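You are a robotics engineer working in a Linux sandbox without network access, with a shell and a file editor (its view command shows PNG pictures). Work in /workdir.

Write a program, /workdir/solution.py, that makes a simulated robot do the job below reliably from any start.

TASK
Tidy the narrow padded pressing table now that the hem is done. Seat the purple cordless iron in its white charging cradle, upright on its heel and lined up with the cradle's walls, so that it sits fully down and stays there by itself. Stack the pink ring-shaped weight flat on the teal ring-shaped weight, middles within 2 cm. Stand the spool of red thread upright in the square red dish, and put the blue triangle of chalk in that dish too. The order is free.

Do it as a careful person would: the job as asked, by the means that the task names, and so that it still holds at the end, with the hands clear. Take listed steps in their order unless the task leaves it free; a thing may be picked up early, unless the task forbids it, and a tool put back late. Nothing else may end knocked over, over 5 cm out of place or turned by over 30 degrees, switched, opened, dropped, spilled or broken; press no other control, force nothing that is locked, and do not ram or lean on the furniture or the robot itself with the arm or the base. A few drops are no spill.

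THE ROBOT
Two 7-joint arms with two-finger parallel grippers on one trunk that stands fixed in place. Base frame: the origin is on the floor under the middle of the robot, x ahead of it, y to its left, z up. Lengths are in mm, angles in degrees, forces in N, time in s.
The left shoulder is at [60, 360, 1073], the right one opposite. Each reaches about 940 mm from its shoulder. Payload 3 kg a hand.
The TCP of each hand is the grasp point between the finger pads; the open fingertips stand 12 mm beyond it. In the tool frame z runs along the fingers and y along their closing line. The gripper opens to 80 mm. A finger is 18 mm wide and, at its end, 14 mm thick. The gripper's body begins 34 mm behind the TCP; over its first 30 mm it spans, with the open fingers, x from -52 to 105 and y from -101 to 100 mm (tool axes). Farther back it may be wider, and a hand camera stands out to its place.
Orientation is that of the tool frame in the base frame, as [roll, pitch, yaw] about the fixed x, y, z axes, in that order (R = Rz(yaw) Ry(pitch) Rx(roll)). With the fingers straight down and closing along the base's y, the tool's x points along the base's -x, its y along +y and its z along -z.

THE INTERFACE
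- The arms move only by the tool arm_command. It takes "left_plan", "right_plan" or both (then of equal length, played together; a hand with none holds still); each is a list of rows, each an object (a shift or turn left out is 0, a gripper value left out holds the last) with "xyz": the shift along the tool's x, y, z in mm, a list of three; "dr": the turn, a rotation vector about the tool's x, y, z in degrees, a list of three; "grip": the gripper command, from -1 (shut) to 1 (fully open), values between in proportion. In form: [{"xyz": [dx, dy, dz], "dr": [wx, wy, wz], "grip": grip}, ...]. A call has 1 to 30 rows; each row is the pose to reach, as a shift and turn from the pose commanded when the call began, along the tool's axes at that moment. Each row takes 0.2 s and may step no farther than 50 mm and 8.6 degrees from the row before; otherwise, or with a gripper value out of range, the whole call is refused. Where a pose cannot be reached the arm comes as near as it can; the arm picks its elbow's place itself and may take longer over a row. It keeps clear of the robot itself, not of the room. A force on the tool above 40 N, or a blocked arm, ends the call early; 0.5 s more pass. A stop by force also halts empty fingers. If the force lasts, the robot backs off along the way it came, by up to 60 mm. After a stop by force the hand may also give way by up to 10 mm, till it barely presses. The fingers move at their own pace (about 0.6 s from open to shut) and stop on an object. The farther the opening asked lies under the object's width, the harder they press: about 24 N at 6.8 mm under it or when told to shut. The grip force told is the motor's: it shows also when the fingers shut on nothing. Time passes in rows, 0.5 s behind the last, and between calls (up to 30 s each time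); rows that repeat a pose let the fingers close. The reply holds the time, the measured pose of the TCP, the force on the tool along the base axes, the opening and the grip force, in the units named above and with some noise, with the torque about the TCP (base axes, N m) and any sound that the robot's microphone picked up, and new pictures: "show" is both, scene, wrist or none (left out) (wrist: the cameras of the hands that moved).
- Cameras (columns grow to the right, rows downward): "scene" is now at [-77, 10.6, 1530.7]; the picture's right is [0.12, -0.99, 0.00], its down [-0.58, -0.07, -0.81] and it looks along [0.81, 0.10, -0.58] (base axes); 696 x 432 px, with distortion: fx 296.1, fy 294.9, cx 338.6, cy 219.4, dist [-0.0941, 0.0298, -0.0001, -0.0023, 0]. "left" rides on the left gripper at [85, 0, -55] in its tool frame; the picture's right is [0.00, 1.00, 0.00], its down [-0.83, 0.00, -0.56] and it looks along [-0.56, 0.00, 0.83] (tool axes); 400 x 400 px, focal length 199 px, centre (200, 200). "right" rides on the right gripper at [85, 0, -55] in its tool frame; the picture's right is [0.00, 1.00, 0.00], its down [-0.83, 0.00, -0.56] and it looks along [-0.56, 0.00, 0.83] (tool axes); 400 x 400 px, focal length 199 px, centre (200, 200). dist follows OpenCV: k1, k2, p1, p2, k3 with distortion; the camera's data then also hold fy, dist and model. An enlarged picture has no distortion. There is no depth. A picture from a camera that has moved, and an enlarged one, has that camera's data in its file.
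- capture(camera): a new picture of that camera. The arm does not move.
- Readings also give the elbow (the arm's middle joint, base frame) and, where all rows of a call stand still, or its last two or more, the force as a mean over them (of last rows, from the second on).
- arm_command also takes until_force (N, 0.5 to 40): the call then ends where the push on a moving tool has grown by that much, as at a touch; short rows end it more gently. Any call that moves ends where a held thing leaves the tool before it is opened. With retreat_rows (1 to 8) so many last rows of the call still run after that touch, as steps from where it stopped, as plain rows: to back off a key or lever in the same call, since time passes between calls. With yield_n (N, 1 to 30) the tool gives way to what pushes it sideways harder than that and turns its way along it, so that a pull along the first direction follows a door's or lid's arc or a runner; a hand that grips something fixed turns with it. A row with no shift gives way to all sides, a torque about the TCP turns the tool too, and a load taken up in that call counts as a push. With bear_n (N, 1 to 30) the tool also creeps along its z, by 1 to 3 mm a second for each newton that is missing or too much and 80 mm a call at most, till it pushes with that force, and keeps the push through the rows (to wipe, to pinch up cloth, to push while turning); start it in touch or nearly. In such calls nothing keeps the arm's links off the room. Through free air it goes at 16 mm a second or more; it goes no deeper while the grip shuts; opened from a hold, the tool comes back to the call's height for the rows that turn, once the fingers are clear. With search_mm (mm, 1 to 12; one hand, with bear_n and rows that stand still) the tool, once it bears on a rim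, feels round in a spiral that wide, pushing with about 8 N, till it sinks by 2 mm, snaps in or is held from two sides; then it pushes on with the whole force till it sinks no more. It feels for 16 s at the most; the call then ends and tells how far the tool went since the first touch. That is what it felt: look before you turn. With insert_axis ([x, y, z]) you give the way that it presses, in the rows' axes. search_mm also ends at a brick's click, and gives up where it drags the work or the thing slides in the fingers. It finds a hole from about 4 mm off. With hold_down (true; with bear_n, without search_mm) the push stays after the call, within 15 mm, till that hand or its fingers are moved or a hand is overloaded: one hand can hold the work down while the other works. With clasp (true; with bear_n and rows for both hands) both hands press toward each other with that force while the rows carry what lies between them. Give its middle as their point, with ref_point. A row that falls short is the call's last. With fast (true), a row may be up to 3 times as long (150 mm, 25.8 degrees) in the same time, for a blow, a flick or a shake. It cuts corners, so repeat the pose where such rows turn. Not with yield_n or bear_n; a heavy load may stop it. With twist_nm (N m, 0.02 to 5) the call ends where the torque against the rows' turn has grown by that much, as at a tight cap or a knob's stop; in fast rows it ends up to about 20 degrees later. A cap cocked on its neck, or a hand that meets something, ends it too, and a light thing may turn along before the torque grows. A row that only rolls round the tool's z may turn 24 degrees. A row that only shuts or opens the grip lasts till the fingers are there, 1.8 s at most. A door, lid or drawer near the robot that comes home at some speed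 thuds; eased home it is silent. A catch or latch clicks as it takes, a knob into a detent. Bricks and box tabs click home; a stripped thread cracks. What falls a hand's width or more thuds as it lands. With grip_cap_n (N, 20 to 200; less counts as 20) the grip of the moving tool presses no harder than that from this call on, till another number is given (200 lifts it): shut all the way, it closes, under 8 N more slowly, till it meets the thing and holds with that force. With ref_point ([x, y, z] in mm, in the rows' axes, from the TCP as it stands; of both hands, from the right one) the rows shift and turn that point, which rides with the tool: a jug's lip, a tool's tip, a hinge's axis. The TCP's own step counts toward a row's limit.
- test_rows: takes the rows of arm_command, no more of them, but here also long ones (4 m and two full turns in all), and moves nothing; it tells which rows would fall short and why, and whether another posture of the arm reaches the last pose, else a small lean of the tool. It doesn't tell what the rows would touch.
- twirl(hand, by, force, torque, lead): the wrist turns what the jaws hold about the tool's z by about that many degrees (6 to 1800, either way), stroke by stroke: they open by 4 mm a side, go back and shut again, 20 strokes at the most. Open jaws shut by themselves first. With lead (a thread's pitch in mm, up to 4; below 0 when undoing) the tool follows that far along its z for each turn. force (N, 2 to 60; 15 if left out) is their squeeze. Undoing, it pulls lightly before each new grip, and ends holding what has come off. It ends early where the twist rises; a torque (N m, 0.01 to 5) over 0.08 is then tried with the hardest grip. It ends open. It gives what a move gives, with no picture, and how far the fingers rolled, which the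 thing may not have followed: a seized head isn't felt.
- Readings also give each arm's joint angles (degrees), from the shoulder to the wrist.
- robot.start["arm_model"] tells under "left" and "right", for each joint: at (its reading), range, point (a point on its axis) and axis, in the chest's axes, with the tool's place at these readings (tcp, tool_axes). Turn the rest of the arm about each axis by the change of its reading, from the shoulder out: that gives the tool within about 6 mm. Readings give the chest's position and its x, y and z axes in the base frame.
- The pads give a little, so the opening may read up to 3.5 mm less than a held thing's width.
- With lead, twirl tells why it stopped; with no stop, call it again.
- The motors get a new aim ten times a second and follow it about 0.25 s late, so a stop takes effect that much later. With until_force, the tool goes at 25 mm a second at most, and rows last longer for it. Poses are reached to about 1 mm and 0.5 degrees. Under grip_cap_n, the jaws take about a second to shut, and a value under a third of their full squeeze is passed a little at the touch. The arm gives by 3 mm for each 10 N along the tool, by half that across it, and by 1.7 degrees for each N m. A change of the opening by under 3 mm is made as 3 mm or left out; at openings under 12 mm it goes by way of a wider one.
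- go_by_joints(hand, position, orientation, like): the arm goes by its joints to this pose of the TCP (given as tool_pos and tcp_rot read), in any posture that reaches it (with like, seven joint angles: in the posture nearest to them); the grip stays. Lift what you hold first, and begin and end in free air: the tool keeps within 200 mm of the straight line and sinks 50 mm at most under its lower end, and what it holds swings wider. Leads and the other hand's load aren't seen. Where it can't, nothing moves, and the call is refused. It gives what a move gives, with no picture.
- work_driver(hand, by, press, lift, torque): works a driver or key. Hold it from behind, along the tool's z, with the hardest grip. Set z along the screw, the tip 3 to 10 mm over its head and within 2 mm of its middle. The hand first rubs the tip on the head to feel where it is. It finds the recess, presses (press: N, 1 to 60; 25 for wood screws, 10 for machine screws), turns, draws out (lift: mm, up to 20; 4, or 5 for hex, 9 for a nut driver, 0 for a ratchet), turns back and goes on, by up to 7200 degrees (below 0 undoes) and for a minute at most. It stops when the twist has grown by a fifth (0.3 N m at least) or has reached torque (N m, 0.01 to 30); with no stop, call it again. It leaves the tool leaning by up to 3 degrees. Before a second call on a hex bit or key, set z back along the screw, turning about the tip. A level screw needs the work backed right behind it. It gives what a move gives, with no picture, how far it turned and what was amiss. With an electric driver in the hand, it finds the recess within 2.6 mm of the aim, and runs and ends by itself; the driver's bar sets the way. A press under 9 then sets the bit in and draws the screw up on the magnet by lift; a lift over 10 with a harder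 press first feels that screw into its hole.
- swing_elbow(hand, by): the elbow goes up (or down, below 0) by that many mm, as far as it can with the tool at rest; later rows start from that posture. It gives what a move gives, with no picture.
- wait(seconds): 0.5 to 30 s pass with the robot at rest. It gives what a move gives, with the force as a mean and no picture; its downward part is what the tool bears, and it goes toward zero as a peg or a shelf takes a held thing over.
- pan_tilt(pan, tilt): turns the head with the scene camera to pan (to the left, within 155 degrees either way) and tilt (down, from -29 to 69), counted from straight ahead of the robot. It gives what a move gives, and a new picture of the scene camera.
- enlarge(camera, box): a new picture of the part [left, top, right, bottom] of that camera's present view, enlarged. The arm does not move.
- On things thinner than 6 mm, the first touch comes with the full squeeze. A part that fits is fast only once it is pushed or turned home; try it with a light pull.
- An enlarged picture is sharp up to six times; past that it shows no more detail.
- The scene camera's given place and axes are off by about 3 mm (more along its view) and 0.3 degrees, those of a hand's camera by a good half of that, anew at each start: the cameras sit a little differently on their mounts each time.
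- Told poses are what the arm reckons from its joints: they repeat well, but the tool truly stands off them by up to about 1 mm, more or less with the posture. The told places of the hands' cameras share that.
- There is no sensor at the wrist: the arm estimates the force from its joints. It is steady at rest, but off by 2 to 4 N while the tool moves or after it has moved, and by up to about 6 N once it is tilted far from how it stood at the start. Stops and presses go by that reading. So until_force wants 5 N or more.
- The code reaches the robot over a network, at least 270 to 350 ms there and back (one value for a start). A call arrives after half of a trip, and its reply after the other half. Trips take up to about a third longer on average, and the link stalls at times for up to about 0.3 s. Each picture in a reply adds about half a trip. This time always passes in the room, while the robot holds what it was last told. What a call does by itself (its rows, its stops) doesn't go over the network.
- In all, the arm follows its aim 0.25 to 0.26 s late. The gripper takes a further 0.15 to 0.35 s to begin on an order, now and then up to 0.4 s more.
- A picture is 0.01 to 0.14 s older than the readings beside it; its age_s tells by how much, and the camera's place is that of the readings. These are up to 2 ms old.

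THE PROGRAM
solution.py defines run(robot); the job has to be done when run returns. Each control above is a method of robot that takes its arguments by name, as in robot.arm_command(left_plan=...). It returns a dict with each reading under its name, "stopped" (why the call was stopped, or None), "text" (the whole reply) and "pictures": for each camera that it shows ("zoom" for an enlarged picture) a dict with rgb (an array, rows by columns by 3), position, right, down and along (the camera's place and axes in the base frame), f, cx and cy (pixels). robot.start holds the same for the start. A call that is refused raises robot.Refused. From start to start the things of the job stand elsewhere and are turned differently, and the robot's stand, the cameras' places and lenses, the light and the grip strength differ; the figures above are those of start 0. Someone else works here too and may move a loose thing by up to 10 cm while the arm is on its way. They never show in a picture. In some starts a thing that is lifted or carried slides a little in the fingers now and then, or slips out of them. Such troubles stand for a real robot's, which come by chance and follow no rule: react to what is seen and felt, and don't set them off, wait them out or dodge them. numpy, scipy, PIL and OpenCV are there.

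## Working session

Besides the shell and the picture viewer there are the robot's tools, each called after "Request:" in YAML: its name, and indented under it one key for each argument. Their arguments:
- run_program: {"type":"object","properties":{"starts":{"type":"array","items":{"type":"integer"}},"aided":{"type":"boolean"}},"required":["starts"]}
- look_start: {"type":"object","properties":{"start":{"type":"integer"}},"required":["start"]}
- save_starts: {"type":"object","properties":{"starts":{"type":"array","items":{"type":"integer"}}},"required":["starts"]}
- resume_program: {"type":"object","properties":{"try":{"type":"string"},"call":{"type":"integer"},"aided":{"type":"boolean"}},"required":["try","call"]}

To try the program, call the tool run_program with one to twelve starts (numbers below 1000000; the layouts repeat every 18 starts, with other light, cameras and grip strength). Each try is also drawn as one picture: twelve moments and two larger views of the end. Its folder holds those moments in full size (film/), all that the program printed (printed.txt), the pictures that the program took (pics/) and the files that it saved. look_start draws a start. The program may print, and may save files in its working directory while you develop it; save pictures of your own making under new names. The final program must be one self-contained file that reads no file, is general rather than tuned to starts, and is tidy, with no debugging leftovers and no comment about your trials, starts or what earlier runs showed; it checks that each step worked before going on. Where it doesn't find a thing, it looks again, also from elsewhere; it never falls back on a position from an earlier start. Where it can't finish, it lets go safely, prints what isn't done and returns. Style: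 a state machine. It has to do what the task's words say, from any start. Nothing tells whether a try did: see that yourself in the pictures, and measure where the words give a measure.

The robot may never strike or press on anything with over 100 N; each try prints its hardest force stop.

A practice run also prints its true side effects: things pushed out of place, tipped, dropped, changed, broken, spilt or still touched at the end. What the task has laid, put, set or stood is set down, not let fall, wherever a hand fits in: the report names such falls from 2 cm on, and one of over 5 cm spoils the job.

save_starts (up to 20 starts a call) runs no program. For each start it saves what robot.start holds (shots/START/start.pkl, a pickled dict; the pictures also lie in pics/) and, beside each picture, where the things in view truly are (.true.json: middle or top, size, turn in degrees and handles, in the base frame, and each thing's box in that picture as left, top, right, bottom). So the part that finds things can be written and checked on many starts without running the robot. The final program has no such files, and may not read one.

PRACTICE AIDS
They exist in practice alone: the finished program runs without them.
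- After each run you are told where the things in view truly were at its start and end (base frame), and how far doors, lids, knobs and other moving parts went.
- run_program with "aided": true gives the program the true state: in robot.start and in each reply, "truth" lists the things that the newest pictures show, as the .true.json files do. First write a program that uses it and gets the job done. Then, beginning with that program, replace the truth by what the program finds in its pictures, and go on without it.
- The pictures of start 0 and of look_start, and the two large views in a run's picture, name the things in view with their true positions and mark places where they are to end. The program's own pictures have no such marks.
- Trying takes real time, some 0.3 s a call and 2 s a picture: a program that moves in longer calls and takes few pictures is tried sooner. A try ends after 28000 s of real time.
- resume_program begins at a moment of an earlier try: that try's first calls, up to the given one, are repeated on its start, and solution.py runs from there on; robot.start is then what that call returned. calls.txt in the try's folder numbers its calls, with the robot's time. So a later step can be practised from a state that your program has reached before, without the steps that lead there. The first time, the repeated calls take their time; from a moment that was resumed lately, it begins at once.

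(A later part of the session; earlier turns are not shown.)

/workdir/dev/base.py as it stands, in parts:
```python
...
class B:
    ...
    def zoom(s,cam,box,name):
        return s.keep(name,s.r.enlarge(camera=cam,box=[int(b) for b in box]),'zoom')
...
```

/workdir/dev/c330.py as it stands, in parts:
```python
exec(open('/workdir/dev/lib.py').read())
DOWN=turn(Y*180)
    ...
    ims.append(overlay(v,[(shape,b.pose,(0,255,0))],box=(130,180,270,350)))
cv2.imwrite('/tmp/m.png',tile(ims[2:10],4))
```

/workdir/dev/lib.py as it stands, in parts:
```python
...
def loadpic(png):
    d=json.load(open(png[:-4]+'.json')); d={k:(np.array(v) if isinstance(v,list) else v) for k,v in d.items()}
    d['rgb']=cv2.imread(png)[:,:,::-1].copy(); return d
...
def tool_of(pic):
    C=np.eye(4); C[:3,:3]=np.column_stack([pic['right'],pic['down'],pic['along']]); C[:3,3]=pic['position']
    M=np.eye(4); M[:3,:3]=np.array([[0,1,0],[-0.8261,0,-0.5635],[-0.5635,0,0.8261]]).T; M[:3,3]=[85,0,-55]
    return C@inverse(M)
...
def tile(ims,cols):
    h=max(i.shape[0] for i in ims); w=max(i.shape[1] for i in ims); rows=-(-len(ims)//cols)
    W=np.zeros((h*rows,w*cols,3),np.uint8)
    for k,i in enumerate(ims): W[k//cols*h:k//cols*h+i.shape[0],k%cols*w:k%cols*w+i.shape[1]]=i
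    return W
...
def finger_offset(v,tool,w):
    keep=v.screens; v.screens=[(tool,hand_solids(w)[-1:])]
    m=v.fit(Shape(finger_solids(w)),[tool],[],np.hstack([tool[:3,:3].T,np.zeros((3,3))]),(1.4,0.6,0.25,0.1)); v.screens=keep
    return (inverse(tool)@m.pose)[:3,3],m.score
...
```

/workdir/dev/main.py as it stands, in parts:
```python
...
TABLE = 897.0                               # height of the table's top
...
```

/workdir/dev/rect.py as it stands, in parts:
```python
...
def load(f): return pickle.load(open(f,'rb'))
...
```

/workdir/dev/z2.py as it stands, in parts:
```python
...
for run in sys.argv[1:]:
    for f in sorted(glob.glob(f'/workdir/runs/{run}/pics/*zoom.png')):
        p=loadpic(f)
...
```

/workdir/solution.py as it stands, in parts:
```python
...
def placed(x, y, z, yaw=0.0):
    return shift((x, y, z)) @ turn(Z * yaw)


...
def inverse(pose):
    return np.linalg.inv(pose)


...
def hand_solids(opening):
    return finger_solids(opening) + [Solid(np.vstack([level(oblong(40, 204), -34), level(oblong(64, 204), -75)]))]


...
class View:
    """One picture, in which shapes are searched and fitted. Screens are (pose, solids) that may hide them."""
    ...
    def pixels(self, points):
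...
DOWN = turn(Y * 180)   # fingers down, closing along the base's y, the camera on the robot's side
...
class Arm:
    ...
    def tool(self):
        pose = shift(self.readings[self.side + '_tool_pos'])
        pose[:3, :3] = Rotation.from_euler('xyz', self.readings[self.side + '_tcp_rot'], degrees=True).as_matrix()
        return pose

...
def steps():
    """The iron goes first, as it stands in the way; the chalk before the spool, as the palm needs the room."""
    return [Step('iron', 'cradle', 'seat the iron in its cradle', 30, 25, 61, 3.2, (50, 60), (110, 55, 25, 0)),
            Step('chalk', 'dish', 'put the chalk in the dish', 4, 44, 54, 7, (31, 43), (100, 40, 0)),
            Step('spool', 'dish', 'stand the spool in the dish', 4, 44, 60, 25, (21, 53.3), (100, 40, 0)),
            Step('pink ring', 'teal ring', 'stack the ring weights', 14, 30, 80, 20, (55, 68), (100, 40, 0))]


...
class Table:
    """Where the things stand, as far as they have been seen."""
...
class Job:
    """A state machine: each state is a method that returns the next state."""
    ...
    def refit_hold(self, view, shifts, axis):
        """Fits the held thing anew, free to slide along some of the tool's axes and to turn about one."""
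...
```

```bash
cd /workdir/dev; cat > z4.py <<'E'
exec(open('/workdir/dev/lib.py').read())
ims=[]
for spec in sys.argv[1:]:
    run,lo,hi=spec.split(':')
    for f in sorted(glob.glob(f'/workdir/runs/{run}/pics/*t.png')):
        n=int(f.split('/')[-1][:3])
        if int(lo)<=n<=int(hi):
            p=loadpic(f); t=tool_of(p)
            im=cv2.resize(cv2.imread(f),(230,230)); cv2.putText(im,run[-3:]+' %d%s z%.0f'%(n,f.split('_')[-1][0],t[2,3]-TABLE),(4,16),0,0.55,(0,255,255),2); ims.append(im)
cv2.imwrite('/tmp/m.png',tile(ims,8)); print(len(ims))
E
OMP_NUM_THREADS=1 python3 z4.py 037_start330:93:134 037_start335:95:215
```

```text
53
```

View /tmp/m.png

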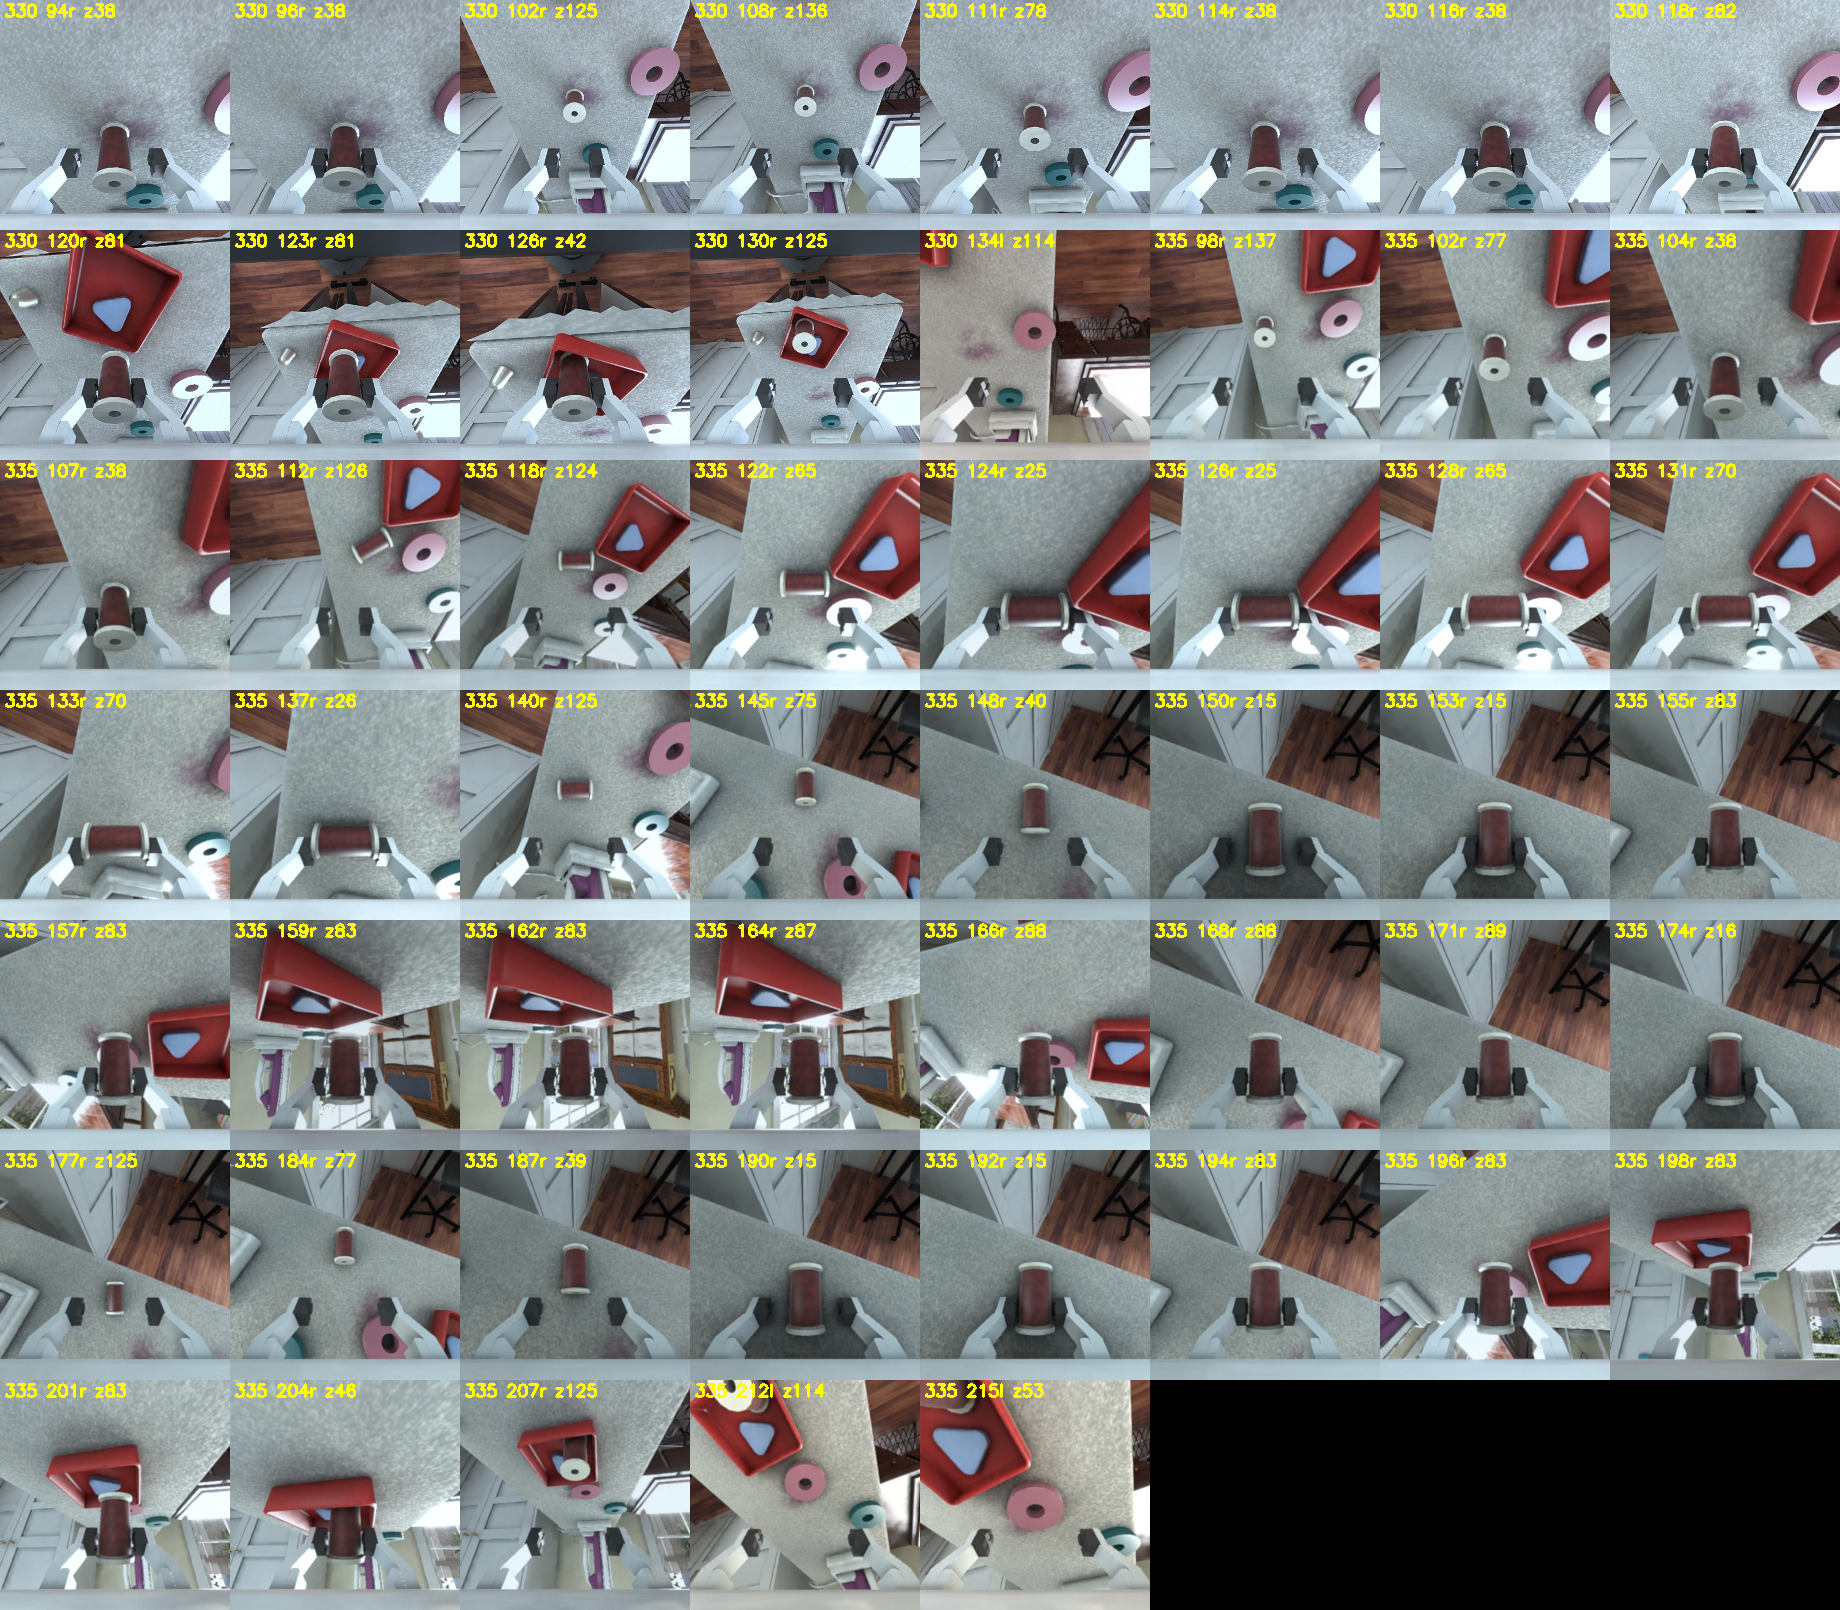

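```bash
cd /workdir/dev; cat > c330b.py <<'E'
exec(open('/workdir/dev/lib.py').read()); exec(open('/workdir/solution.py').read())
from types import SimpleNamespace as NS
run_='/workdir/runs/036_start330/pics/'
p0=loadpic(run_+'000_right.png'); off,_=finger_offset(View(p0),tool_of(p0),80)
held=inverse(placed(0,0,37.5,0)@DOWN)
for n in (98,100,103,105,108,111):
    p=loadpic(run_+'%03d_right.png'%n); tool=tool_of(p); p['position']=p['position']-tool[:3,:3]@off
    v=View(p,[(tool,hand_solids(24 if n<105 else 30))])
    j=NS(arm=NS(tool=tool),step=NS(thing='spool'),table=Table(steps()),held=held)
    Job.refit_hold(j,v,[X,Z],Y); held=j.held
    print(n,'foot in tool',held[:3,3].round(1),'foot above table %.1f'%((tool@held)[2,3]-TABLE))
E
OMP_NUM_THREADS=1 python3 c330b.py
```

```text
98 foot in tool [ 0.   0.  37.5] foot above table 0.2
100 foot in tool [ 0.   0.  37.5] foot above table 44.0
103 foot in tool [ 0.   0.  37.5] foot above table 43.4
105 foot in tool [-6.4  0.  57.8] foot above table 22.9
108 foot in tool [-6.4  0.  57.8] foot above table 7.7
111 foot in tool [-6.4  0.  57.8] foot above table 22.6
```

Request:
run_program:
  starts: [342,343,344,345,346,347,348,349,350,351,352,353]

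```text
start 342: the program ran to its end; ended at 315 s after 157 calls; force stops 0; side effects: none; picture: runs/038_start342/film.png
truly, at the start (base frame, mm): cordless iron middle [677.0, -66.0, 1022.0], turned -91.0 degrees; iron charging base top [879.0, 32.0, 927.0], turned -91.0 degrees; pattern weight middle [561.0, 80.0, 904.0], turned -91.0 degrees; pattern weight middle [712.0, 105.0, 904.0], turned 83.0 degrees; thread spool middle [599.0, -84.0, 923.0], turned 6.0 degrees; red sorting dish middle [434.0, 25.0, 909.0], turned 125.0 degrees; tailors chalk middle [547.0, -8.0, 901.0], turned -161.0 degrees; cordless iron heat dial middle [677.0, -81.0, 982.0], turned to 0.0 degrees (shut 0.0, open 180.0); thimble middle [406.0, -96.0, 909.0], turned -91.0 degrees
truly, at the end (base frame, mm): cordless iron middle [879.0, 28.0, 1052.0], turned -92.0 degrees; iron charging base top [880.0, 32.0, 927.0], turned -91.0 degrees; pattern weight middle [709.0, 103.0, 918.0], turned -93.0 degrees; pattern weight middle [712.0, 105.0, 904.0], turned 83.0 degrees; thread spool middle [461.0, 21.0, 927.0], turned 36.0 degrees; red sorting dish middle [434.0, 25.0, 909.0], turned 125.0 degrees; tailors chalk middle [424.0, 31.0, 905.0], turned -174.0 degrees; thimble middle [406.0, -96.0, 909.0], turned -91.0 degrees
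truly, parts that move: cordless iron heat dial turns from 0 (shut) to 180 (open) degrees: 0 at the start, 0 to 0 on the way, 0 at the end; left leaf's pull-out prop slides from 0 (shut) to 160 (open) mm: 0 at the start, 0 to 0 on the way, 0 at the end; right leaf's pull-out prop slides from 0 (shut) to 160 (open) mm: 0 at the start, 0 to 0 on the way, 0 at the end; right table leaf turns from 0 (shut) to 90 (open) degrees: -0 at the start, -0 to -0 on the way, -0 at the end; left table leaf turns from 0 (shut) to 90 (open) degrees: -0 at the start, -0 to -0 on the way, -0 at the end; treadle top right drawer slides from 0 (shut) to 240 (open) mm: 0 at the start, 0 to 0 on the way, 0 at the end
carry: no good hold on the spool (opening 0 mm)
All done.

start 343: the program ran to its end; ended at 338 s after 162 calls; force stops 0; side effects: none; picture: runs/038_start343/film.png
truly, at the start (base frame, mm): cordless iron middle [592.0, -23.0, 1022.0], turned -86.0 degrees; iron charging base top [785.0, 94.0, 927.0], turned -86.0 degrees; pattern weight middle [484.0, 106.0, 904.0], turned 171.0 degrees; pattern weight middle [701.0, -34.0, 904.0], turned 93.0 degrees; thread spool middle [495.0, -23.0, 923.0], turned 137.0 degrees; red sorting dish middle [399.0, -25.0, 909.0], turned -164.0 degrees; tailors chalk middle [378.0, 121.0, 901.0], turned -4.0 degrees; cordless iron heat dial middle [593.0, -37.0, 982.0], turned to 0.0 degrees (shut 0.0, open 180.0); door magnet middle [837.0, -356.0, 1240.0], turned -86.0 degrees; thimble middle [325.0, -77.0, 909.0], turned -86.0 degrees
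truly, at the end (base frame, mm): cordless iron middle [784.0, 89.0, 1052.0], turned -87.0 degrees; iron charging base top [785.0, 94.0, 927.0], turned -86.0 degrees; pattern weight middle [700.0, -35.0, 918.0], turned 171.0 degrees; pattern weight middle [701.0, -34.0, 904.0], turned 93.0 degrees; thread spool middle [412.0, -2.0, 927.0], turned 171.0 degrees; red sorting dish middle [400.0, -25.0, 909.0], turned -164.0 degrees; tailors chalk middle [388.0, -27.0, 905.0], turned 16.0 degrees; door magnet middle [837.0, -356.0, 1240.0], turned -86.0 degrees
truly, parts that move: cordless iron heat dial turns from 0 (shut) to 180 (open) degrees: 0 at the start, 0 to 0 on the way, 0 at the end; right leaf's pull-out prop slides from 0 (shut) to 160 (open) mm: 0 at the start, 0 to 0 on the way, 0 at the end; right table leaf turns from 0 (shut) to 90 (open) degrees: -0 at the start, -0 to -0 on the way, -0 at the end; left table leaf turns from 0 (shut) to 90 (open) degrees: -0 at the start, -0 to -0 on the way, -0 at the end; left locker left door turns from 0 (shut) to 100 (open) degrees: 0 at the start, 0 to 0 on the way, 0 at the end
carry: no good hold on the spool (opening 0 mm)
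All done.

start 344: the program ran to its end; ended at 255 s after 131 calls; force stops 0; side effects: none; picture: runs/038_start344/film.png
truly, at the start (base frame, mm): cordless iron middle [566.0, -158.0, 1022.0], turned -95.0 degrees; iron charging base top [775.0, -73.0, 927.0], turned -95.0 degrees; pattern weight middle [609.0, -13.0, 904.0], turned 164.0 degrees; pattern weight middle [435.0, -81.0, 904.0], turned -99.0 degrees; thread spool middle [420.0, -15.0, 923.0], turned -100.0 degrees; red sorting dish middle [310.0, -90.0, 909.0], turned 75.0 degrees; tailors chalk middle [422.0, 47.0, 901.0], turned -104.0 degrees; cordless iron heat dial middle [565.0, -173.0, 982.0], turned to 0.0 degrees (shut 0.0, open 180.0); iron charging base middle [775.0, -73.0, 919.0], turned -95.0 degrees; thimble middle [294.0, -171.0, 909.0], turned -95.0 degrees
truly, at the end (base frame, mm): cordless iron middle [773.0, -74.0, 1052.0], turned -96.0 degrees; iron charging base top [775.0, -73.0, 927.0], turned -95.0 degrees; pattern weight middle [438.0, -144.0, 918.0], turned 157.0 degrees; pattern weight middle [437.0, -144.0, 904.0], turned -97.0 degrees; thread spool middle [285.0, -102.0, 927.0], turned -95.0 degrees; red sorting dish middle [310.0, -90.0, 909.0], turned 75.0 degrees; tailors chalk middle [323.0, -89.0, 905.0], turned -76.0 degrees; thimble middle [294.0, -171.0, 909.0], turned -95.0 degrees
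truly, parts that move: cordless iron heat dial turns from 0 (shut) to 180 (open) degrees: 0 at the start, 0 to 0 on the way, 0 at the end; left leaf's pull-out prop slides from 0 (shut) to 160 (open) mm: 0 at the start, 0 to 0 on the way, 0 at the end; right leaf's pull-out prop slides from 0 (shut) to 160 (open) mm: 0 at the start, 0 to 0 on the way, 0 at the end; treadle top right drawer slides from 0 (shut) to 240 (open) mm: 0 at the start, 0 to 0 on the way, 0 at the end; left table leaf turns from 0 (shut) to 90 (open) degrees: -0 at the start, -0 to -0 on the way, -0 at the end; right table leaf turns from 0 (shut) to 90 (open) degrees: -0 at the start, -0 to -0 on the way, -0 at the end
carry: no good hold on the pink ring (opening 18 mm)
All done.

start 345: the program ran to its end; ended at 211 s after 108 calls; force stops 0; side effects: none; picture: runs/038_start345/film.png
truly, at the start (base frame, mm): cordless iron middle [594.0, -89.0, 1022.0], turned -89.0 degrees; iron charging base top [791.0, 19.0, 927.0], turned -89.0 degrees; pattern weight middle [500.0, 85.0, 904.0], turned -25.0 degrees; pattern weight middle [614.0, 31.0, 904.0], turned -178.0 degrees; thread spool middle [433.0, -68.0, 923.0], turned 56.0 degrees; red sorting dish middle [325.0, -29.0, 909.0], turned 101.0 degrees; tailors chalk middle [346.0, 95.0, 901.0], turned -17.0 degrees; cordless iron heat dial middle [594.0, -104.0, 982.0], turned to 0.0 degrees (shut 0.0, open 180.0); thimble middle [325.0, -133.0, 909.0], turned -89.0 degrees
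truly, at the end (base frame, mm): cordless iron middle [788.0, 14.0, 1052.0], turned -90.0 degrees; iron charging base top [791.0, 19.0, 927.0], turned -89.0 degrees; pattern weight middle [615.0, 30.0, 918.0], turned -22.0 degrees; pattern weight middle [614.0, 31.0, 904.0], turned -178.0 degrees; thread spool middle [339.0, -8.0, 927.0], turned 61.0 degrees; red sorting dish middle [326.0, -29.0, 909.0], turned 101.0 degrees; tailors chalk middle [315.0, -35.0, 905.0], turned 11.0 degrees; door magnet middle [826.0, -432.0, 1240.0], turned -89.0 degrees; thimble middle [325.0, -133.0, 909.0], turned -89.0 degrees
truly, parts that move: cordless iron heat dial turns from 0 (shut) to 180 (open) degrees: 0 at the start, 0 to 0 on the way, 0 at the end; left leaf's pull-out prop slides from 0 (shut) to 160 (open) mm: 0 at the start, 0 to 0 on the way, 0 at the end; right leaf's pull-out prop slides from 0 (shut) to 160 (open) mm: 0 at the start, 0 to 0 on the way, 0 at the end; left table leaf turns from 0 (shut) to 90 (open) degrees: -0 at the start, -0 to -0 on the way, -0 at the end; treadle top right drawer slides from 0 (shut) to 240 (open) mm: 0 at the start, 0 to 0 on the way, 0 at the end; right table leaf turns from 0 (shut) to 90 (open) degrees: -0 at the start, -0 to -0 on the way, -0 at the end
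All done.

start 346: the program ran to its end; ended at 231 s after 117 calls; force stops 0; side effects: none; picture: runs/038_start346/film.png
truly, at the start (base frame, mm): cordless iron middle [539.0, -66.0, 1022.0], turned -92.0 degrees; iron charging base top [742.0, 31.0, 927.0], turned -92.0 degrees; pattern weight middle [464.0, 93.0, 904.0], turned 82.0 degrees; pattern weight middle [596.0, 108.0, 904.0], turned 126.0 degrees; thread spool middle [459.0, -84.0, 923.0], turned -150.0 degrees; red sorting dish middle [301.0, 5.0, 909.0], turned -92.0 degrees; tailors chalk middle [282.0, 99.0, 901.0], turned -116.0 degrees; cordless iron heat dial middle [538.0, -81.0, 982.0], turned to 0.0 degrees (shut 0.0, open 180.0); door magnet middle [751.0, -422.0, 1240.0], turned -92.0 degrees; iron charging base middle [742.0, 31.0, 919.0], turned -92.0 degrees; thimble middle [268.0, -94.0, 909.0], turned -92.0 degrees
truly, at the end (base frame, mm): cordless iron middle [741.0, 26.0, 1052.0], turned -93.0 degrees; iron charging base top [742.0, 31.0, 927.0], turned -92.0 degrees; pattern weight middle [596.0, 108.0, 918.0], turned 79.0 degrees; pattern weight middle [596.0, 108.0, 904.0], turned 126.0 degrees; thread spool middle [282.0, -12.0, 927.0], turned -151.0 degrees; red sorting dish middle [301.0, 5.0, 909.0], turned -92.0 degrees; tailors chalk middle [311.0, 4.0, 905.0], turned 179.0 degrees; door magnet middle [751.0, -422.0, 1240.0], turned -92.0 degrees
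truly, parts that move: cordless iron heat dial turns from 0 (shut) to 180 (open) degrees: 0 at the start, 0 to 0 on the way, 0 at the end; left leaf's pull-out prop slides from 0 (shut) to 160 (open) mm: 0 at the start, 0 to 0 on the way, 0 at the end; right leaf's pull-out prop slides from 0 (shut) to 160 (open) mm: 0 at the start, 0 to 0 on the way, 0 at the end; right table leaf turns from 0 (shut) to 90 (open) degrees: -0 at the start, -0 to -0 on the way, -0 at the end; left table leaf turns from 0 (shut) to 90 (open) degrees: -0 at the start, -0 to -0 on the way, -0 at the end; treadle top right drawer slides from 0 (shut) to 240 (open) mm: 0 at the start, 0 to 0 on the way, 0 at the end
All done.

start 347: the program ran to its end; ended at 227 s after 115 calls; force stops 0; side effects: none; picture: runs/038_start347/film.png
truly, at the start (base frame, mm): cordless iron middle [606.0, -5.0, 1022.0], turned -87.0 degrees; iron charging base top [799.0, 110.0, 927.0], turned -87.0 degrees; pattern weight middle [452.0, 153.0, 904.0], turned -160.0 degrees; pattern weight middle [665.0, 119.0, 904.0], turned 146.0 degrees; thread spool middle [503.0, -43.0, 923.0], turned 55.0 degrees; red sorting dish middle [408.0, 26.0, 909.0], turned 87.0 degrees; tailors chalk middle [346.0, 123.0, 901.0], turned -26.0 degrees; cordless iron heat dial middle [607.0, -20.0, 982.0], turned to 0.0 degrees (shut 0.0, open 180.0); door magnet middle [850.0, -340.0, 1240.0], turned -87.0 degrees; thimble middle [339.0, -58.0, 909.0], turned -87.0 degrees; iron charging base middle [799.0, 110.0, 919.0], turned -87.0 degrees
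truly, at the end (base frame, mm): cordless iron middle [800.0, 105.0, 1052.0], turned -87.0 degrees; iron charging base top [799.0, 110.0, 927.0], turned -87.0 degrees; pattern weight middle [660.0, 118.0, 918.0], turned -157.0 degrees; pattern weight middle [665.0, 119.0, 904.0], turned 146.0 degrees; thread spool middle [429.0, 46.0, 927.0], turned 57.0 degrees; red sorting dish middle [408.0, 26.0, 909.0], turned 87.0 degrees; tailors chalk middle [397.0, 28.0, 905.0], turned -4.0 degrees; door magnet middle [850.0, -340.0, 1240.0], turned -87.0 degrees
truly, parts that move: cordless iron heat dial turns from 0 (shut) to 180 (open) degrees: 0 at the start, 0 to 0 on the way, 0 at the end; left leaf's pull-out prop slides from 0 (shut) to 160 (open) mm: 0 at the start, 0 to 0 on the way, 0 at the end; right leaf's pull-out prop slides from 0 (shut) to 160 (open) mm: 0 at the start, 0 to 0 on the way, 0 at the end; left table leaf turns from 0 (shut) to 90 (open) degrees: -0 at the start, -0 to -0 on the way, -0 at the end; treadle top right drawer slides from 0 (shut) to 240 (open) mm: 0 at the start, 0 to 0 on the way, 0 at the end; right table leaf turns from 0 (shut) to 90 (open) degrees: -0 at the start, -0 to -0 on the way, -0 at the end
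All done.

start 348: the program ran to its end; ended at 221 s after 113 calls; force stops 0; side effects: none; picture: runs/038_start348/film.png
truly, at the start (base frame, mm): cordless iron middle [551.0, -21.0, 1022.0], turned -87.0 degrees; iron charging base top [746.0, 91.0, 927.0], turned -87.0 degrees; pattern weight middle [430.0, 152.0, 904.0], turned -153.0 degrees; pattern weight middle [616.0, 90.0, 904.0], turned 36.0 degrees; thread spool middle [471.0, 40.0, 923.0], turned -76.0 degrees; red sorting dish middle [289.0, 23.0, 909.0], turned 68.0 degrees; tailors chalk middle [270.0, 151.0, 901.0], turned -144.0 degrees; cordless iron heat dial middle [552.0, -36.0, 982.0], turned to 0.0 degrees (shut 0.0, open 180.0); door magnet middle [790.0, -359.0, 1240.0], turned -87.0 degrees; thimble middle [283.0, -70.0, 909.0], turned -87.0 degrees; iron charging base middle [746.0, 91.0, 919.0], turned -87.0 degrees
truly, at the end (base frame, mm): cordless iron middle [744.0, 89.0, 1052.0], turned -88.0 degrees; iron charging base top [746.0, 91.0, 927.0], turned -87.0 degrees; pattern weight middle [615.0, 91.0, 918.0], turned -156.0 degrees; pattern weight middle [616.0, 90.0, 904.0], turned 36.0 degrees; thread spool middle [263.0, 15.0, 927.0], turned -76.0 degrees; red sorting dish middle [289.0, 24.0, 909.0], turned 68.0 degrees; tailors chalk middle [298.0, 19.0, 905.0], turned 159.0 degrees; door magnet middle [790.0, -359.0, 1240.0], turned -87.0 degrees
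truly, parts that move: cordless iron heat dial turns from 0 (shut) to 180 (open) degrees: 0 at the start, 0 to 0 on the way, 0 at the end; left leaf's pull-out prop slides from 0 (shut) to 160 (open) mm: 0 at the start, 0 to 0 on the way, 0 at the end; right leaf's pull-out prop slides from 0 (shut) to 160 (open) mm: 0 at the start, 0 to 0 on the way, 0 at the end; left table leaf turns from 0 (shut) to 90 (open) degrees: -0 at the start, -0 to -0 on the way, -0 at the end; treadle top right drawer slides from 0 (shut) to 240 (open) mm: 0 at the start, 0 to 0 on the way, 0 at the end; right table leaf turns from 0 (shut) to 90 (open) degrees: -0 at the start, -0 to -0 on the way, -0 at the end
All done.

start 349: the program ran to its end; ended at 219 s after 112 calls; force stops 0; side effects: none; picture: runs/038_start349/film.png
truly, at the start (base frame, mm): cordless iron middle [546.0, -78.0, 1022.0], turned -87.0 degrees; iron charging base top [740.0, 35.0, 927.0], turned -87.0 degrees; pattern weight middle [410.0, -17.0, 904.0], turned -25.0 degrees; pattern weight middle [599.0, 101.0, 904.0], turned -43.0 degrees; thread spool middle [448.0, -126.0, 923.0], turned -170.0 degrees; red sorting dish middle [289.0, -22.0, 909.0], turned 28.0 degrees; tailors chalk middle [264.0, 72.0, 901.0], turned -178.0 degrees; cordless iron heat dial middle [546.0, -93.0, 982.0], turned to 0.0 degrees (shut 0.0, open 180.0); iron charging base middle [740.0, 35.0, 919.0], turned -87.0 degrees
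truly, at the end (base frame, mm): cordless iron middle [739.0, 31.0, 1052.0], turned -90.0 degrees; iron charging base top [740.0, 35.0, 927.0], turned -87.0 degrees; pattern weight middle [600.0, 101.0, 918.0], turned -45.0 degrees; pattern weight middle [599.0, 101.0, 904.0], turned -43.0 degrees; thread spool middle [298.0, 2.0, 927.0], turned -173.0 degrees; red sorting dish middle [289.0, -22.0, 909.0], turned 28.0 degrees; tailors chalk middle [280.0, -34.0, 905.0], turned 148.0 degrees; door magnet middle [786.0, -415.0, 1240.0], turned -87.0 degrees; thimble middle [278.0, -129.0, 909.0], turned -87.0 degrees
truly, parts that move: cordless iron heat dial turns from 0 (shut) to 180 (open) degrees: 0 at the start, 0 to 0 on the way, 0 at the end; right leaf's pull-out prop slides from 0 (shut) to 160 (open) mm: 0 at the start, 0 to 0 on the way, 0 at the end; left table leaf turns from 0 (shut) to 90 (open) degrees: -0 at the start, -0 to -0 on the way, -0 at the end; treadle top right drawer slides from 0 (shut) to 240 (open) mm: 0 at the start, 0 to 0 on the way, 0 at the end
All done.

start 350: the program ran to its end; ended at 222 s after 111 calls; force stops 0; side effects: none; picture: runs/038_start350/film.png
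truly, at the start (base frame, mm): cordless iron middle [577.0, -24.0, 1022.0], turned -87.0 degrees; iron charging base top [772.0, 89.0, 927.0], turned -87.0 degrees; pattern weight middle [408.0, 135.0, 904.0], turned 90.0 degrees; pattern weight middle [618.0, 118.0, 904.0], turned 62.0 degrees; thread spool middle [458.0, 17.0, 923.0], turned 16.0 degrees; red sorting dish middle [334.0, 28.0, 909.0], turned -87.0 degrees; tailors chalk middle [328.0, 140.0, 901.0], turned -99.0 degrees; cordless iron heat dial middle [578.0, -39.0, 982.0], turned to 0.0 degrees (shut 0.0, open 180.0); thimble middle [309.0, -74.0, 909.0], turned -87.0 degrees; iron charging base middle [772.0, 89.0, 919.0], turned -87.0 degrees
truly, at the end (base frame, mm): cordless iron middle [771.0, 86.0, 1052.0], turned -87.0 degrees; iron charging base top [772.0, 89.0, 927.0], turned -87.0 degrees; pattern weight middle [617.0, 119.0, 918.0], turned 80.0 degrees; pattern weight middle [618.0, 118.0, 904.0], turned 62.0 degrees; thread spool middle [351.0, 46.0, 927.0], turned 18.0 degrees; red sorting dish middle [335.0, 28.0, 909.0], turned -87.0 degrees; tailors chalk middle [326.0, 22.0, 905.0], turned -116.0 degrees; door magnet middle [817.0, -361.0, 1240.0], turned -87.0 degrees
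truly, parts that move: cordless iron heat dial turns from 0 (shut) to 180 (open) degrees: 0 at the start, 0 to 0 on the way, 0 at the end; left leaf's pull-out prop slides from 0 (shut) to 160 (open) mm: 0 at the start, 0 to 0 on the way, 0 at the end; right leaf's pull-out prop slides from 0 (shut) to 160 (open) mm: 0 at the start, 0 to 0 on the way, 0 at the end; left table leaf turns from 0 (shut) to 90 (open) degrees: -0 at the start, -0 to -0 on the way, -0 at the end; treadle top right drawer slides from 0 (shut) to 240 (open) mm: 0 at the start, 0 to 0 on the way, 0 at the end; right table leaf turns from 0 (shut) to 90 (open) degrees: -0 at the start, -0 to -0 on the way, -0 at the end
All done.

start 351: the program ran to its end; ended at 230 s after 114 calls; force stops 0; side effects: none; picture: runs/038_start351/film.png
truly, at the start (base frame, mm): cordless iron middle [605.0, -37.0, 1022.0], turned -86.0 degrees; iron charging base top [797.0, 81.0, 927.0], turned -86.0 degrees; pattern weight middle [484.0, 48.0, 904.0], turned 58.0 degrees; pattern weight middle [653.0, 75.0, 904.0], turned -101.0 degrees; thread spool middle [420.0, -88.0, 923.0], turned 169.0 degrees; red sorting dish middle [361.0, 7.0, 909.0], turned -86.0 degrees; tailors chalk middle [392.0, 138.0, 901.0], turned 97.0 degrees; cordless iron heat dial middle [606.0, -52.0, 982.0], turned to 0.0 degrees (shut 0.0, open 180.0); thimble middle [339.0, -95.0, 909.0], turned -86.0 degrees; iron charging base middle [797.0, 81.0, 919.0], turned -86.0 degrees
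truly, at the end (base frame, mm): cordless iron middle [797.0, 76.0, 1052.0], turned -86.0 degrees; iron charging base top [797.0, 81.0, 927.0], turned -86.0 degrees; pattern weight middle [655.0, 76.0, 918.0], turned 62.0 degrees; pattern weight middle [653.0, 75.0, 904.0], turned -101.0 degrees; thread spool middle [339.0, 25.0, 927.0], turned 174.0 degrees; red sorting dish middle [361.0, 7.0, 909.0], turned -86.0 degrees; tailors chalk middle [368.0, 2.0, 905.0], turned 124.0 degrees; door magnet middle [855.0, -368.0, 1240.0], turned -86.0 degrees; thimble middle [339.0, -95.0, 909.0], turned -86.0 degrees
truly, parts that move: cordless iron heat dial turns from 0 (shut) to 180 (open) degrees: 0 at the start, 0 to 0 on the way, 0 at the end; left leaf's pull-out prop slides from 0 (shut) to 160 (open) mm: 0 at the start, 0 to 0 on the way, 0 at the end; right leaf's pull-out prop slides from 0 (shut) to 160 (open) mm: 0 at the start, 0 to 0 on the way, 0 at the end; left table leaf turns from 0 (shut) to 90 (open) degrees: -0 at the start, -0 to -0 on the way, -0 at the end; treadle top right drawer slides from 0 (shut) to 240 (open) mm: 0 at the start, 0 to 0 on the way, 0 at the end; right table leaf turns from 0 (shut) to 90 (open) degrees: -0 at the start, -0 to -0 on the way, -0 at the end
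All done.

start 352: the program ran to its end; ended at 217 s after 113 calls; force stops 0; side effects: none; picture: runs/038_start352/film.png
truly, at the start (base frame, mm): cordless iron middle [588.0, -18.0, 1022.0], turned -85.0 degrees; iron charging base top [779.0, 102.0, 927.0], turned -85.0 degrees; pattern weight middle [457.0, 115.0, 904.0], turned -85.0 degrees; pattern weight middle [548.0, 94.0, 904.0], turned 166.0 degrees; thread spool middle [462.0, 30.0, 923.0], turned -33.0 degrees; red sorting dish middle [344.0, 26.0, 909.0], turned -85.0 degrees; tailors chalk middle [354.0, 148.0, 901.0], turned 23.0 degrees; cordless iron heat dial middle [589.0, -32.0, 982.0], turned to 0.0 degrees (shut 0.0, open 180.0); door magnet middle [839.0, -347.0, 1240.0], turned -85.0 degrees; thimble middle [322.0, -77.0, 909.0], turned -85.0 degrees; iron charging base middle [779.0, 102.0, 919.0], turned -85.0 degrees
truly, at the end (base frame, mm): cordless iron middle [779.0, 99.0, 1052.0], turned -86.0 degrees; iron charging base top [779.0, 102.0, 927.0], turned -85.0 degrees; pattern weight middle [549.0, 93.0, 918.0], turned -85.0 degrees; pattern weight middle [548.0, 94.0, 904.0], turned 166.0 degrees; thread spool middle [361.0, 46.0, 927.0], turned -29.0 degrees; red sorting dish middle [344.0, 25.0, 909.0], turned -85.0 degrees; tailors chalk middle [334.0, 24.0, 905.0], turned 4.0 degrees; door magnet middle [839.0, -347.0, 1240.0], turned -85.0 degrees
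truly, parts that move: cordless iron heat dial turns from 0 (shut) to 180 (open) degrees: 0 at the start, 0 to 0 on the way, 0 at the end; right leaf's pull-out prop slides from 0 (shut) to 160 (open) mm: 0 at the start, 0 to 0 on the way, 0 at the end; left table leaf turns from 0 (shut) to 90 (open) degrees: -0 at the start, -0 to -0 on the way, -0 at the end; treadle top right drawer slides from 0 (shut) to 240 (open) mm: 0 at the start, 0 to 0 on the way, 0 at the end; right table leaf turns from 0 (shut) to 90 (open) degrees: -0 at the start, -0 to -0 on the way, -0 at the end
All done.

start 353: the program ran to its end; ended at 244 s after 121 calls; force stops 0; side effects: none; picture: runs/038_start353/film.png
truly, at the start (base frame, mm): cordless iron middle [545.0, -9.0, 1022.0], turned -83.0 degrees; iron charging base top [732.0, 117.0, 927.0], turned -83.0 degrees; pattern weight middle [436.0, 73.0, 904.0], turned -174.0 degrees; pattern weight middle [547.0, 162.0, 904.0], turned -55.0 degrees; thread spool middle [448.0, -51.0, 923.0], turned 160.0 degrees; red sorting dish middle [343.0, 41.0, 909.0], turned -173.0 degrees; tailors chalk middle [352.0, 149.0, 901.0], turned -19.0 degrees; door magnet middle [807.0, -330.0, 1240.0], turned -83.0 degrees; cordless iron heat dial middle [547.0, -24.0, 982.0], turned to 0.0 degrees (shut 0.0, open 180.0); iron charging base middle [732.0, 117.0, 919.0], turned -83.0 degrees
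truly, at the end (base frame, mm): cordless iron middle [732.0, 113.0, 1052.0], turned -84.0 degrees; iron charging base top [732.0, 117.0, 927.0], turned -83.0 degrees; pattern weight middle [546.0, 162.0, 918.0], turned 136.0 degrees; pattern weight middle [547.0, 162.0, 904.0], turned -55.0 degrees; thread spool middle [359.0, 61.0, 927.0], turned 159.0 degrees; red sorting dish middle [344.0, 41.0, 909.0], turned -173.0 degrees; tailors chalk middle [335.0, 33.0, 905.0], turned -111.0 degrees; door magnet middle [807.0, -330.0, 1240.0], turned -83.0 degrees
truly, parts that move: cordless iron heat dial turns from 0 (shut) to 180 (open) degrees: 0 at the start, 0 to 0 on the way, 0 at the end; left leaf's pull-out prop slides from 0 (shut) to 160 (open) mm: 0 at the start, 0 to 0 on the way, 0 at the end; right leaf's pull-out prop slides from 0 (shut) to 160 (open) mm: 0 at the start, 0 to 0 on the way, 0 at the end; left table leaf turns from 0 (shut) to 90 (open) degrees: -0 at the start, -0 to -0 on the way, -0 at the end; treadle top right drawer slides from 0 (shut) to 240 (open) mm: 0 at the start, 0 to 0 on the way, 0 at the end
All done.
```

```bash
cd /workdir/dev; cat > z5.py <<'E'
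exec(open('/workdir/dev/lib.py').read())
def heads(run): return [f for f in sorted(glob.glob(f'/workdir/runs/{run}/pics/*zoom.png')) if json.load(open(f[:-4]+'.json'))['position'][2]>1450]
def crop(f,run):
    p=loadpic(f); v=View(p); px=v.pixels(np.array([(x,y,TABLE+z) for x,z in ((230,0),(900,150)) for y in (-190,200)])); a=px.min(0).astype(int).clip(0); b=px.max(0).astype(int)
    im=cv2.resize(p['rgb'][a[1]:b[1],a[0]:b[0],::-1],(230,330)); cv2.putText(im,run[-3:]+' '+f[-12:-9],(4,16),0,0.55,(0,255,255),2); return im
ims=[]
for s in range(342,354):
    r='038_start%d'%s; ims+=[crop(f,r) for f in (heads(r) if s<345 else heads(r)[-1:])]
cv2.imwrite('/tmp/m.png',tile(ims,8)); print(len(ims))
E
OMP_NUM_THREADS=1 python3 z5.py; cd /workdir; cmp solution.py runs/038_start353/solution.py && echo same; grep -nE "open\(|imwrite|truth|pickle|json" solution.py; awk 'length>120' solution.py | wc -l
```

```text
30
same
0
```

View /tmp/m.png

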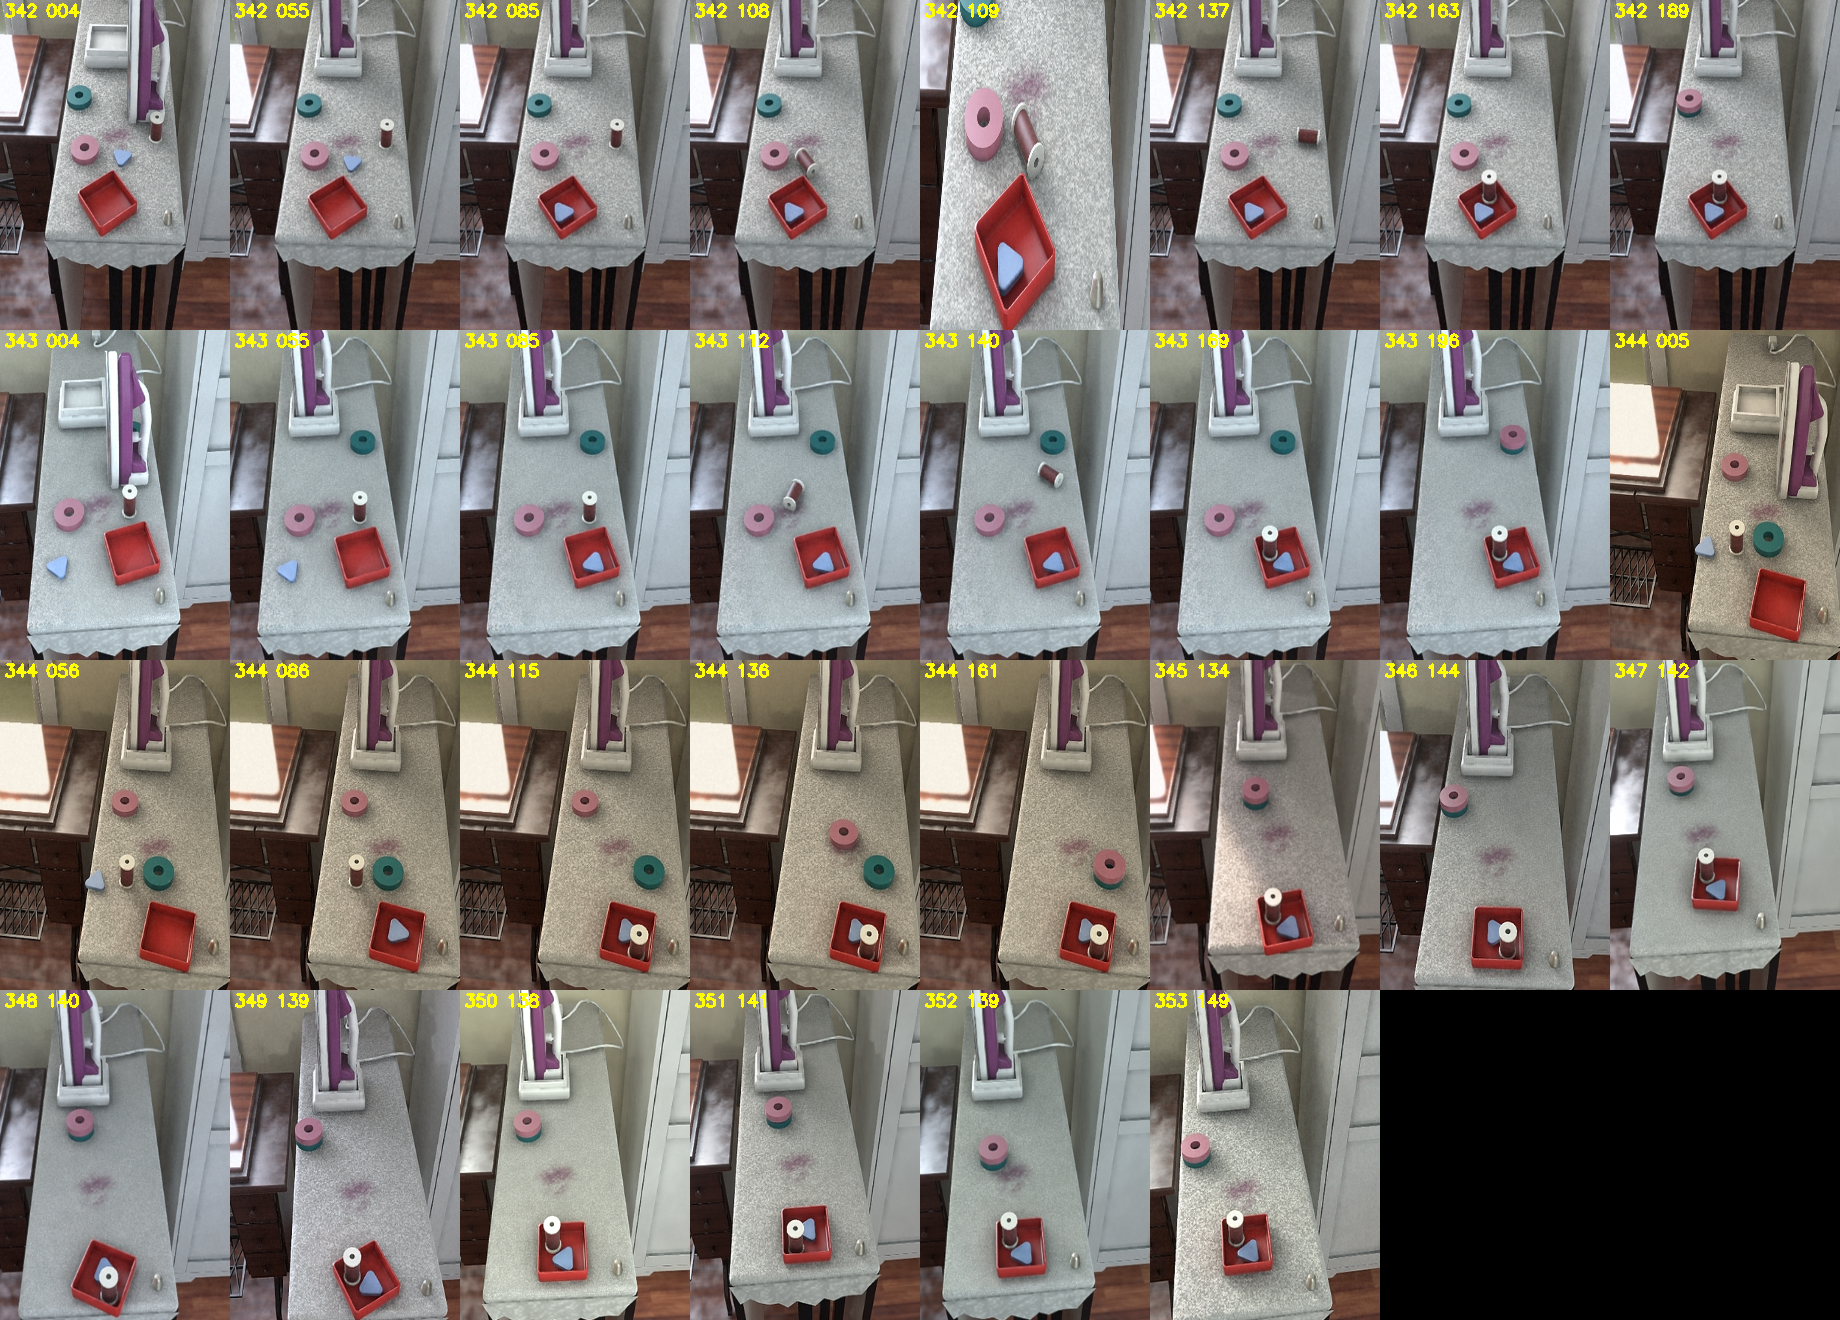

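```bash
cd /workdir/dev; OMP_NUM_THREADS=1 python3 z4.py 038_start344:80:115
```

```text
11
```

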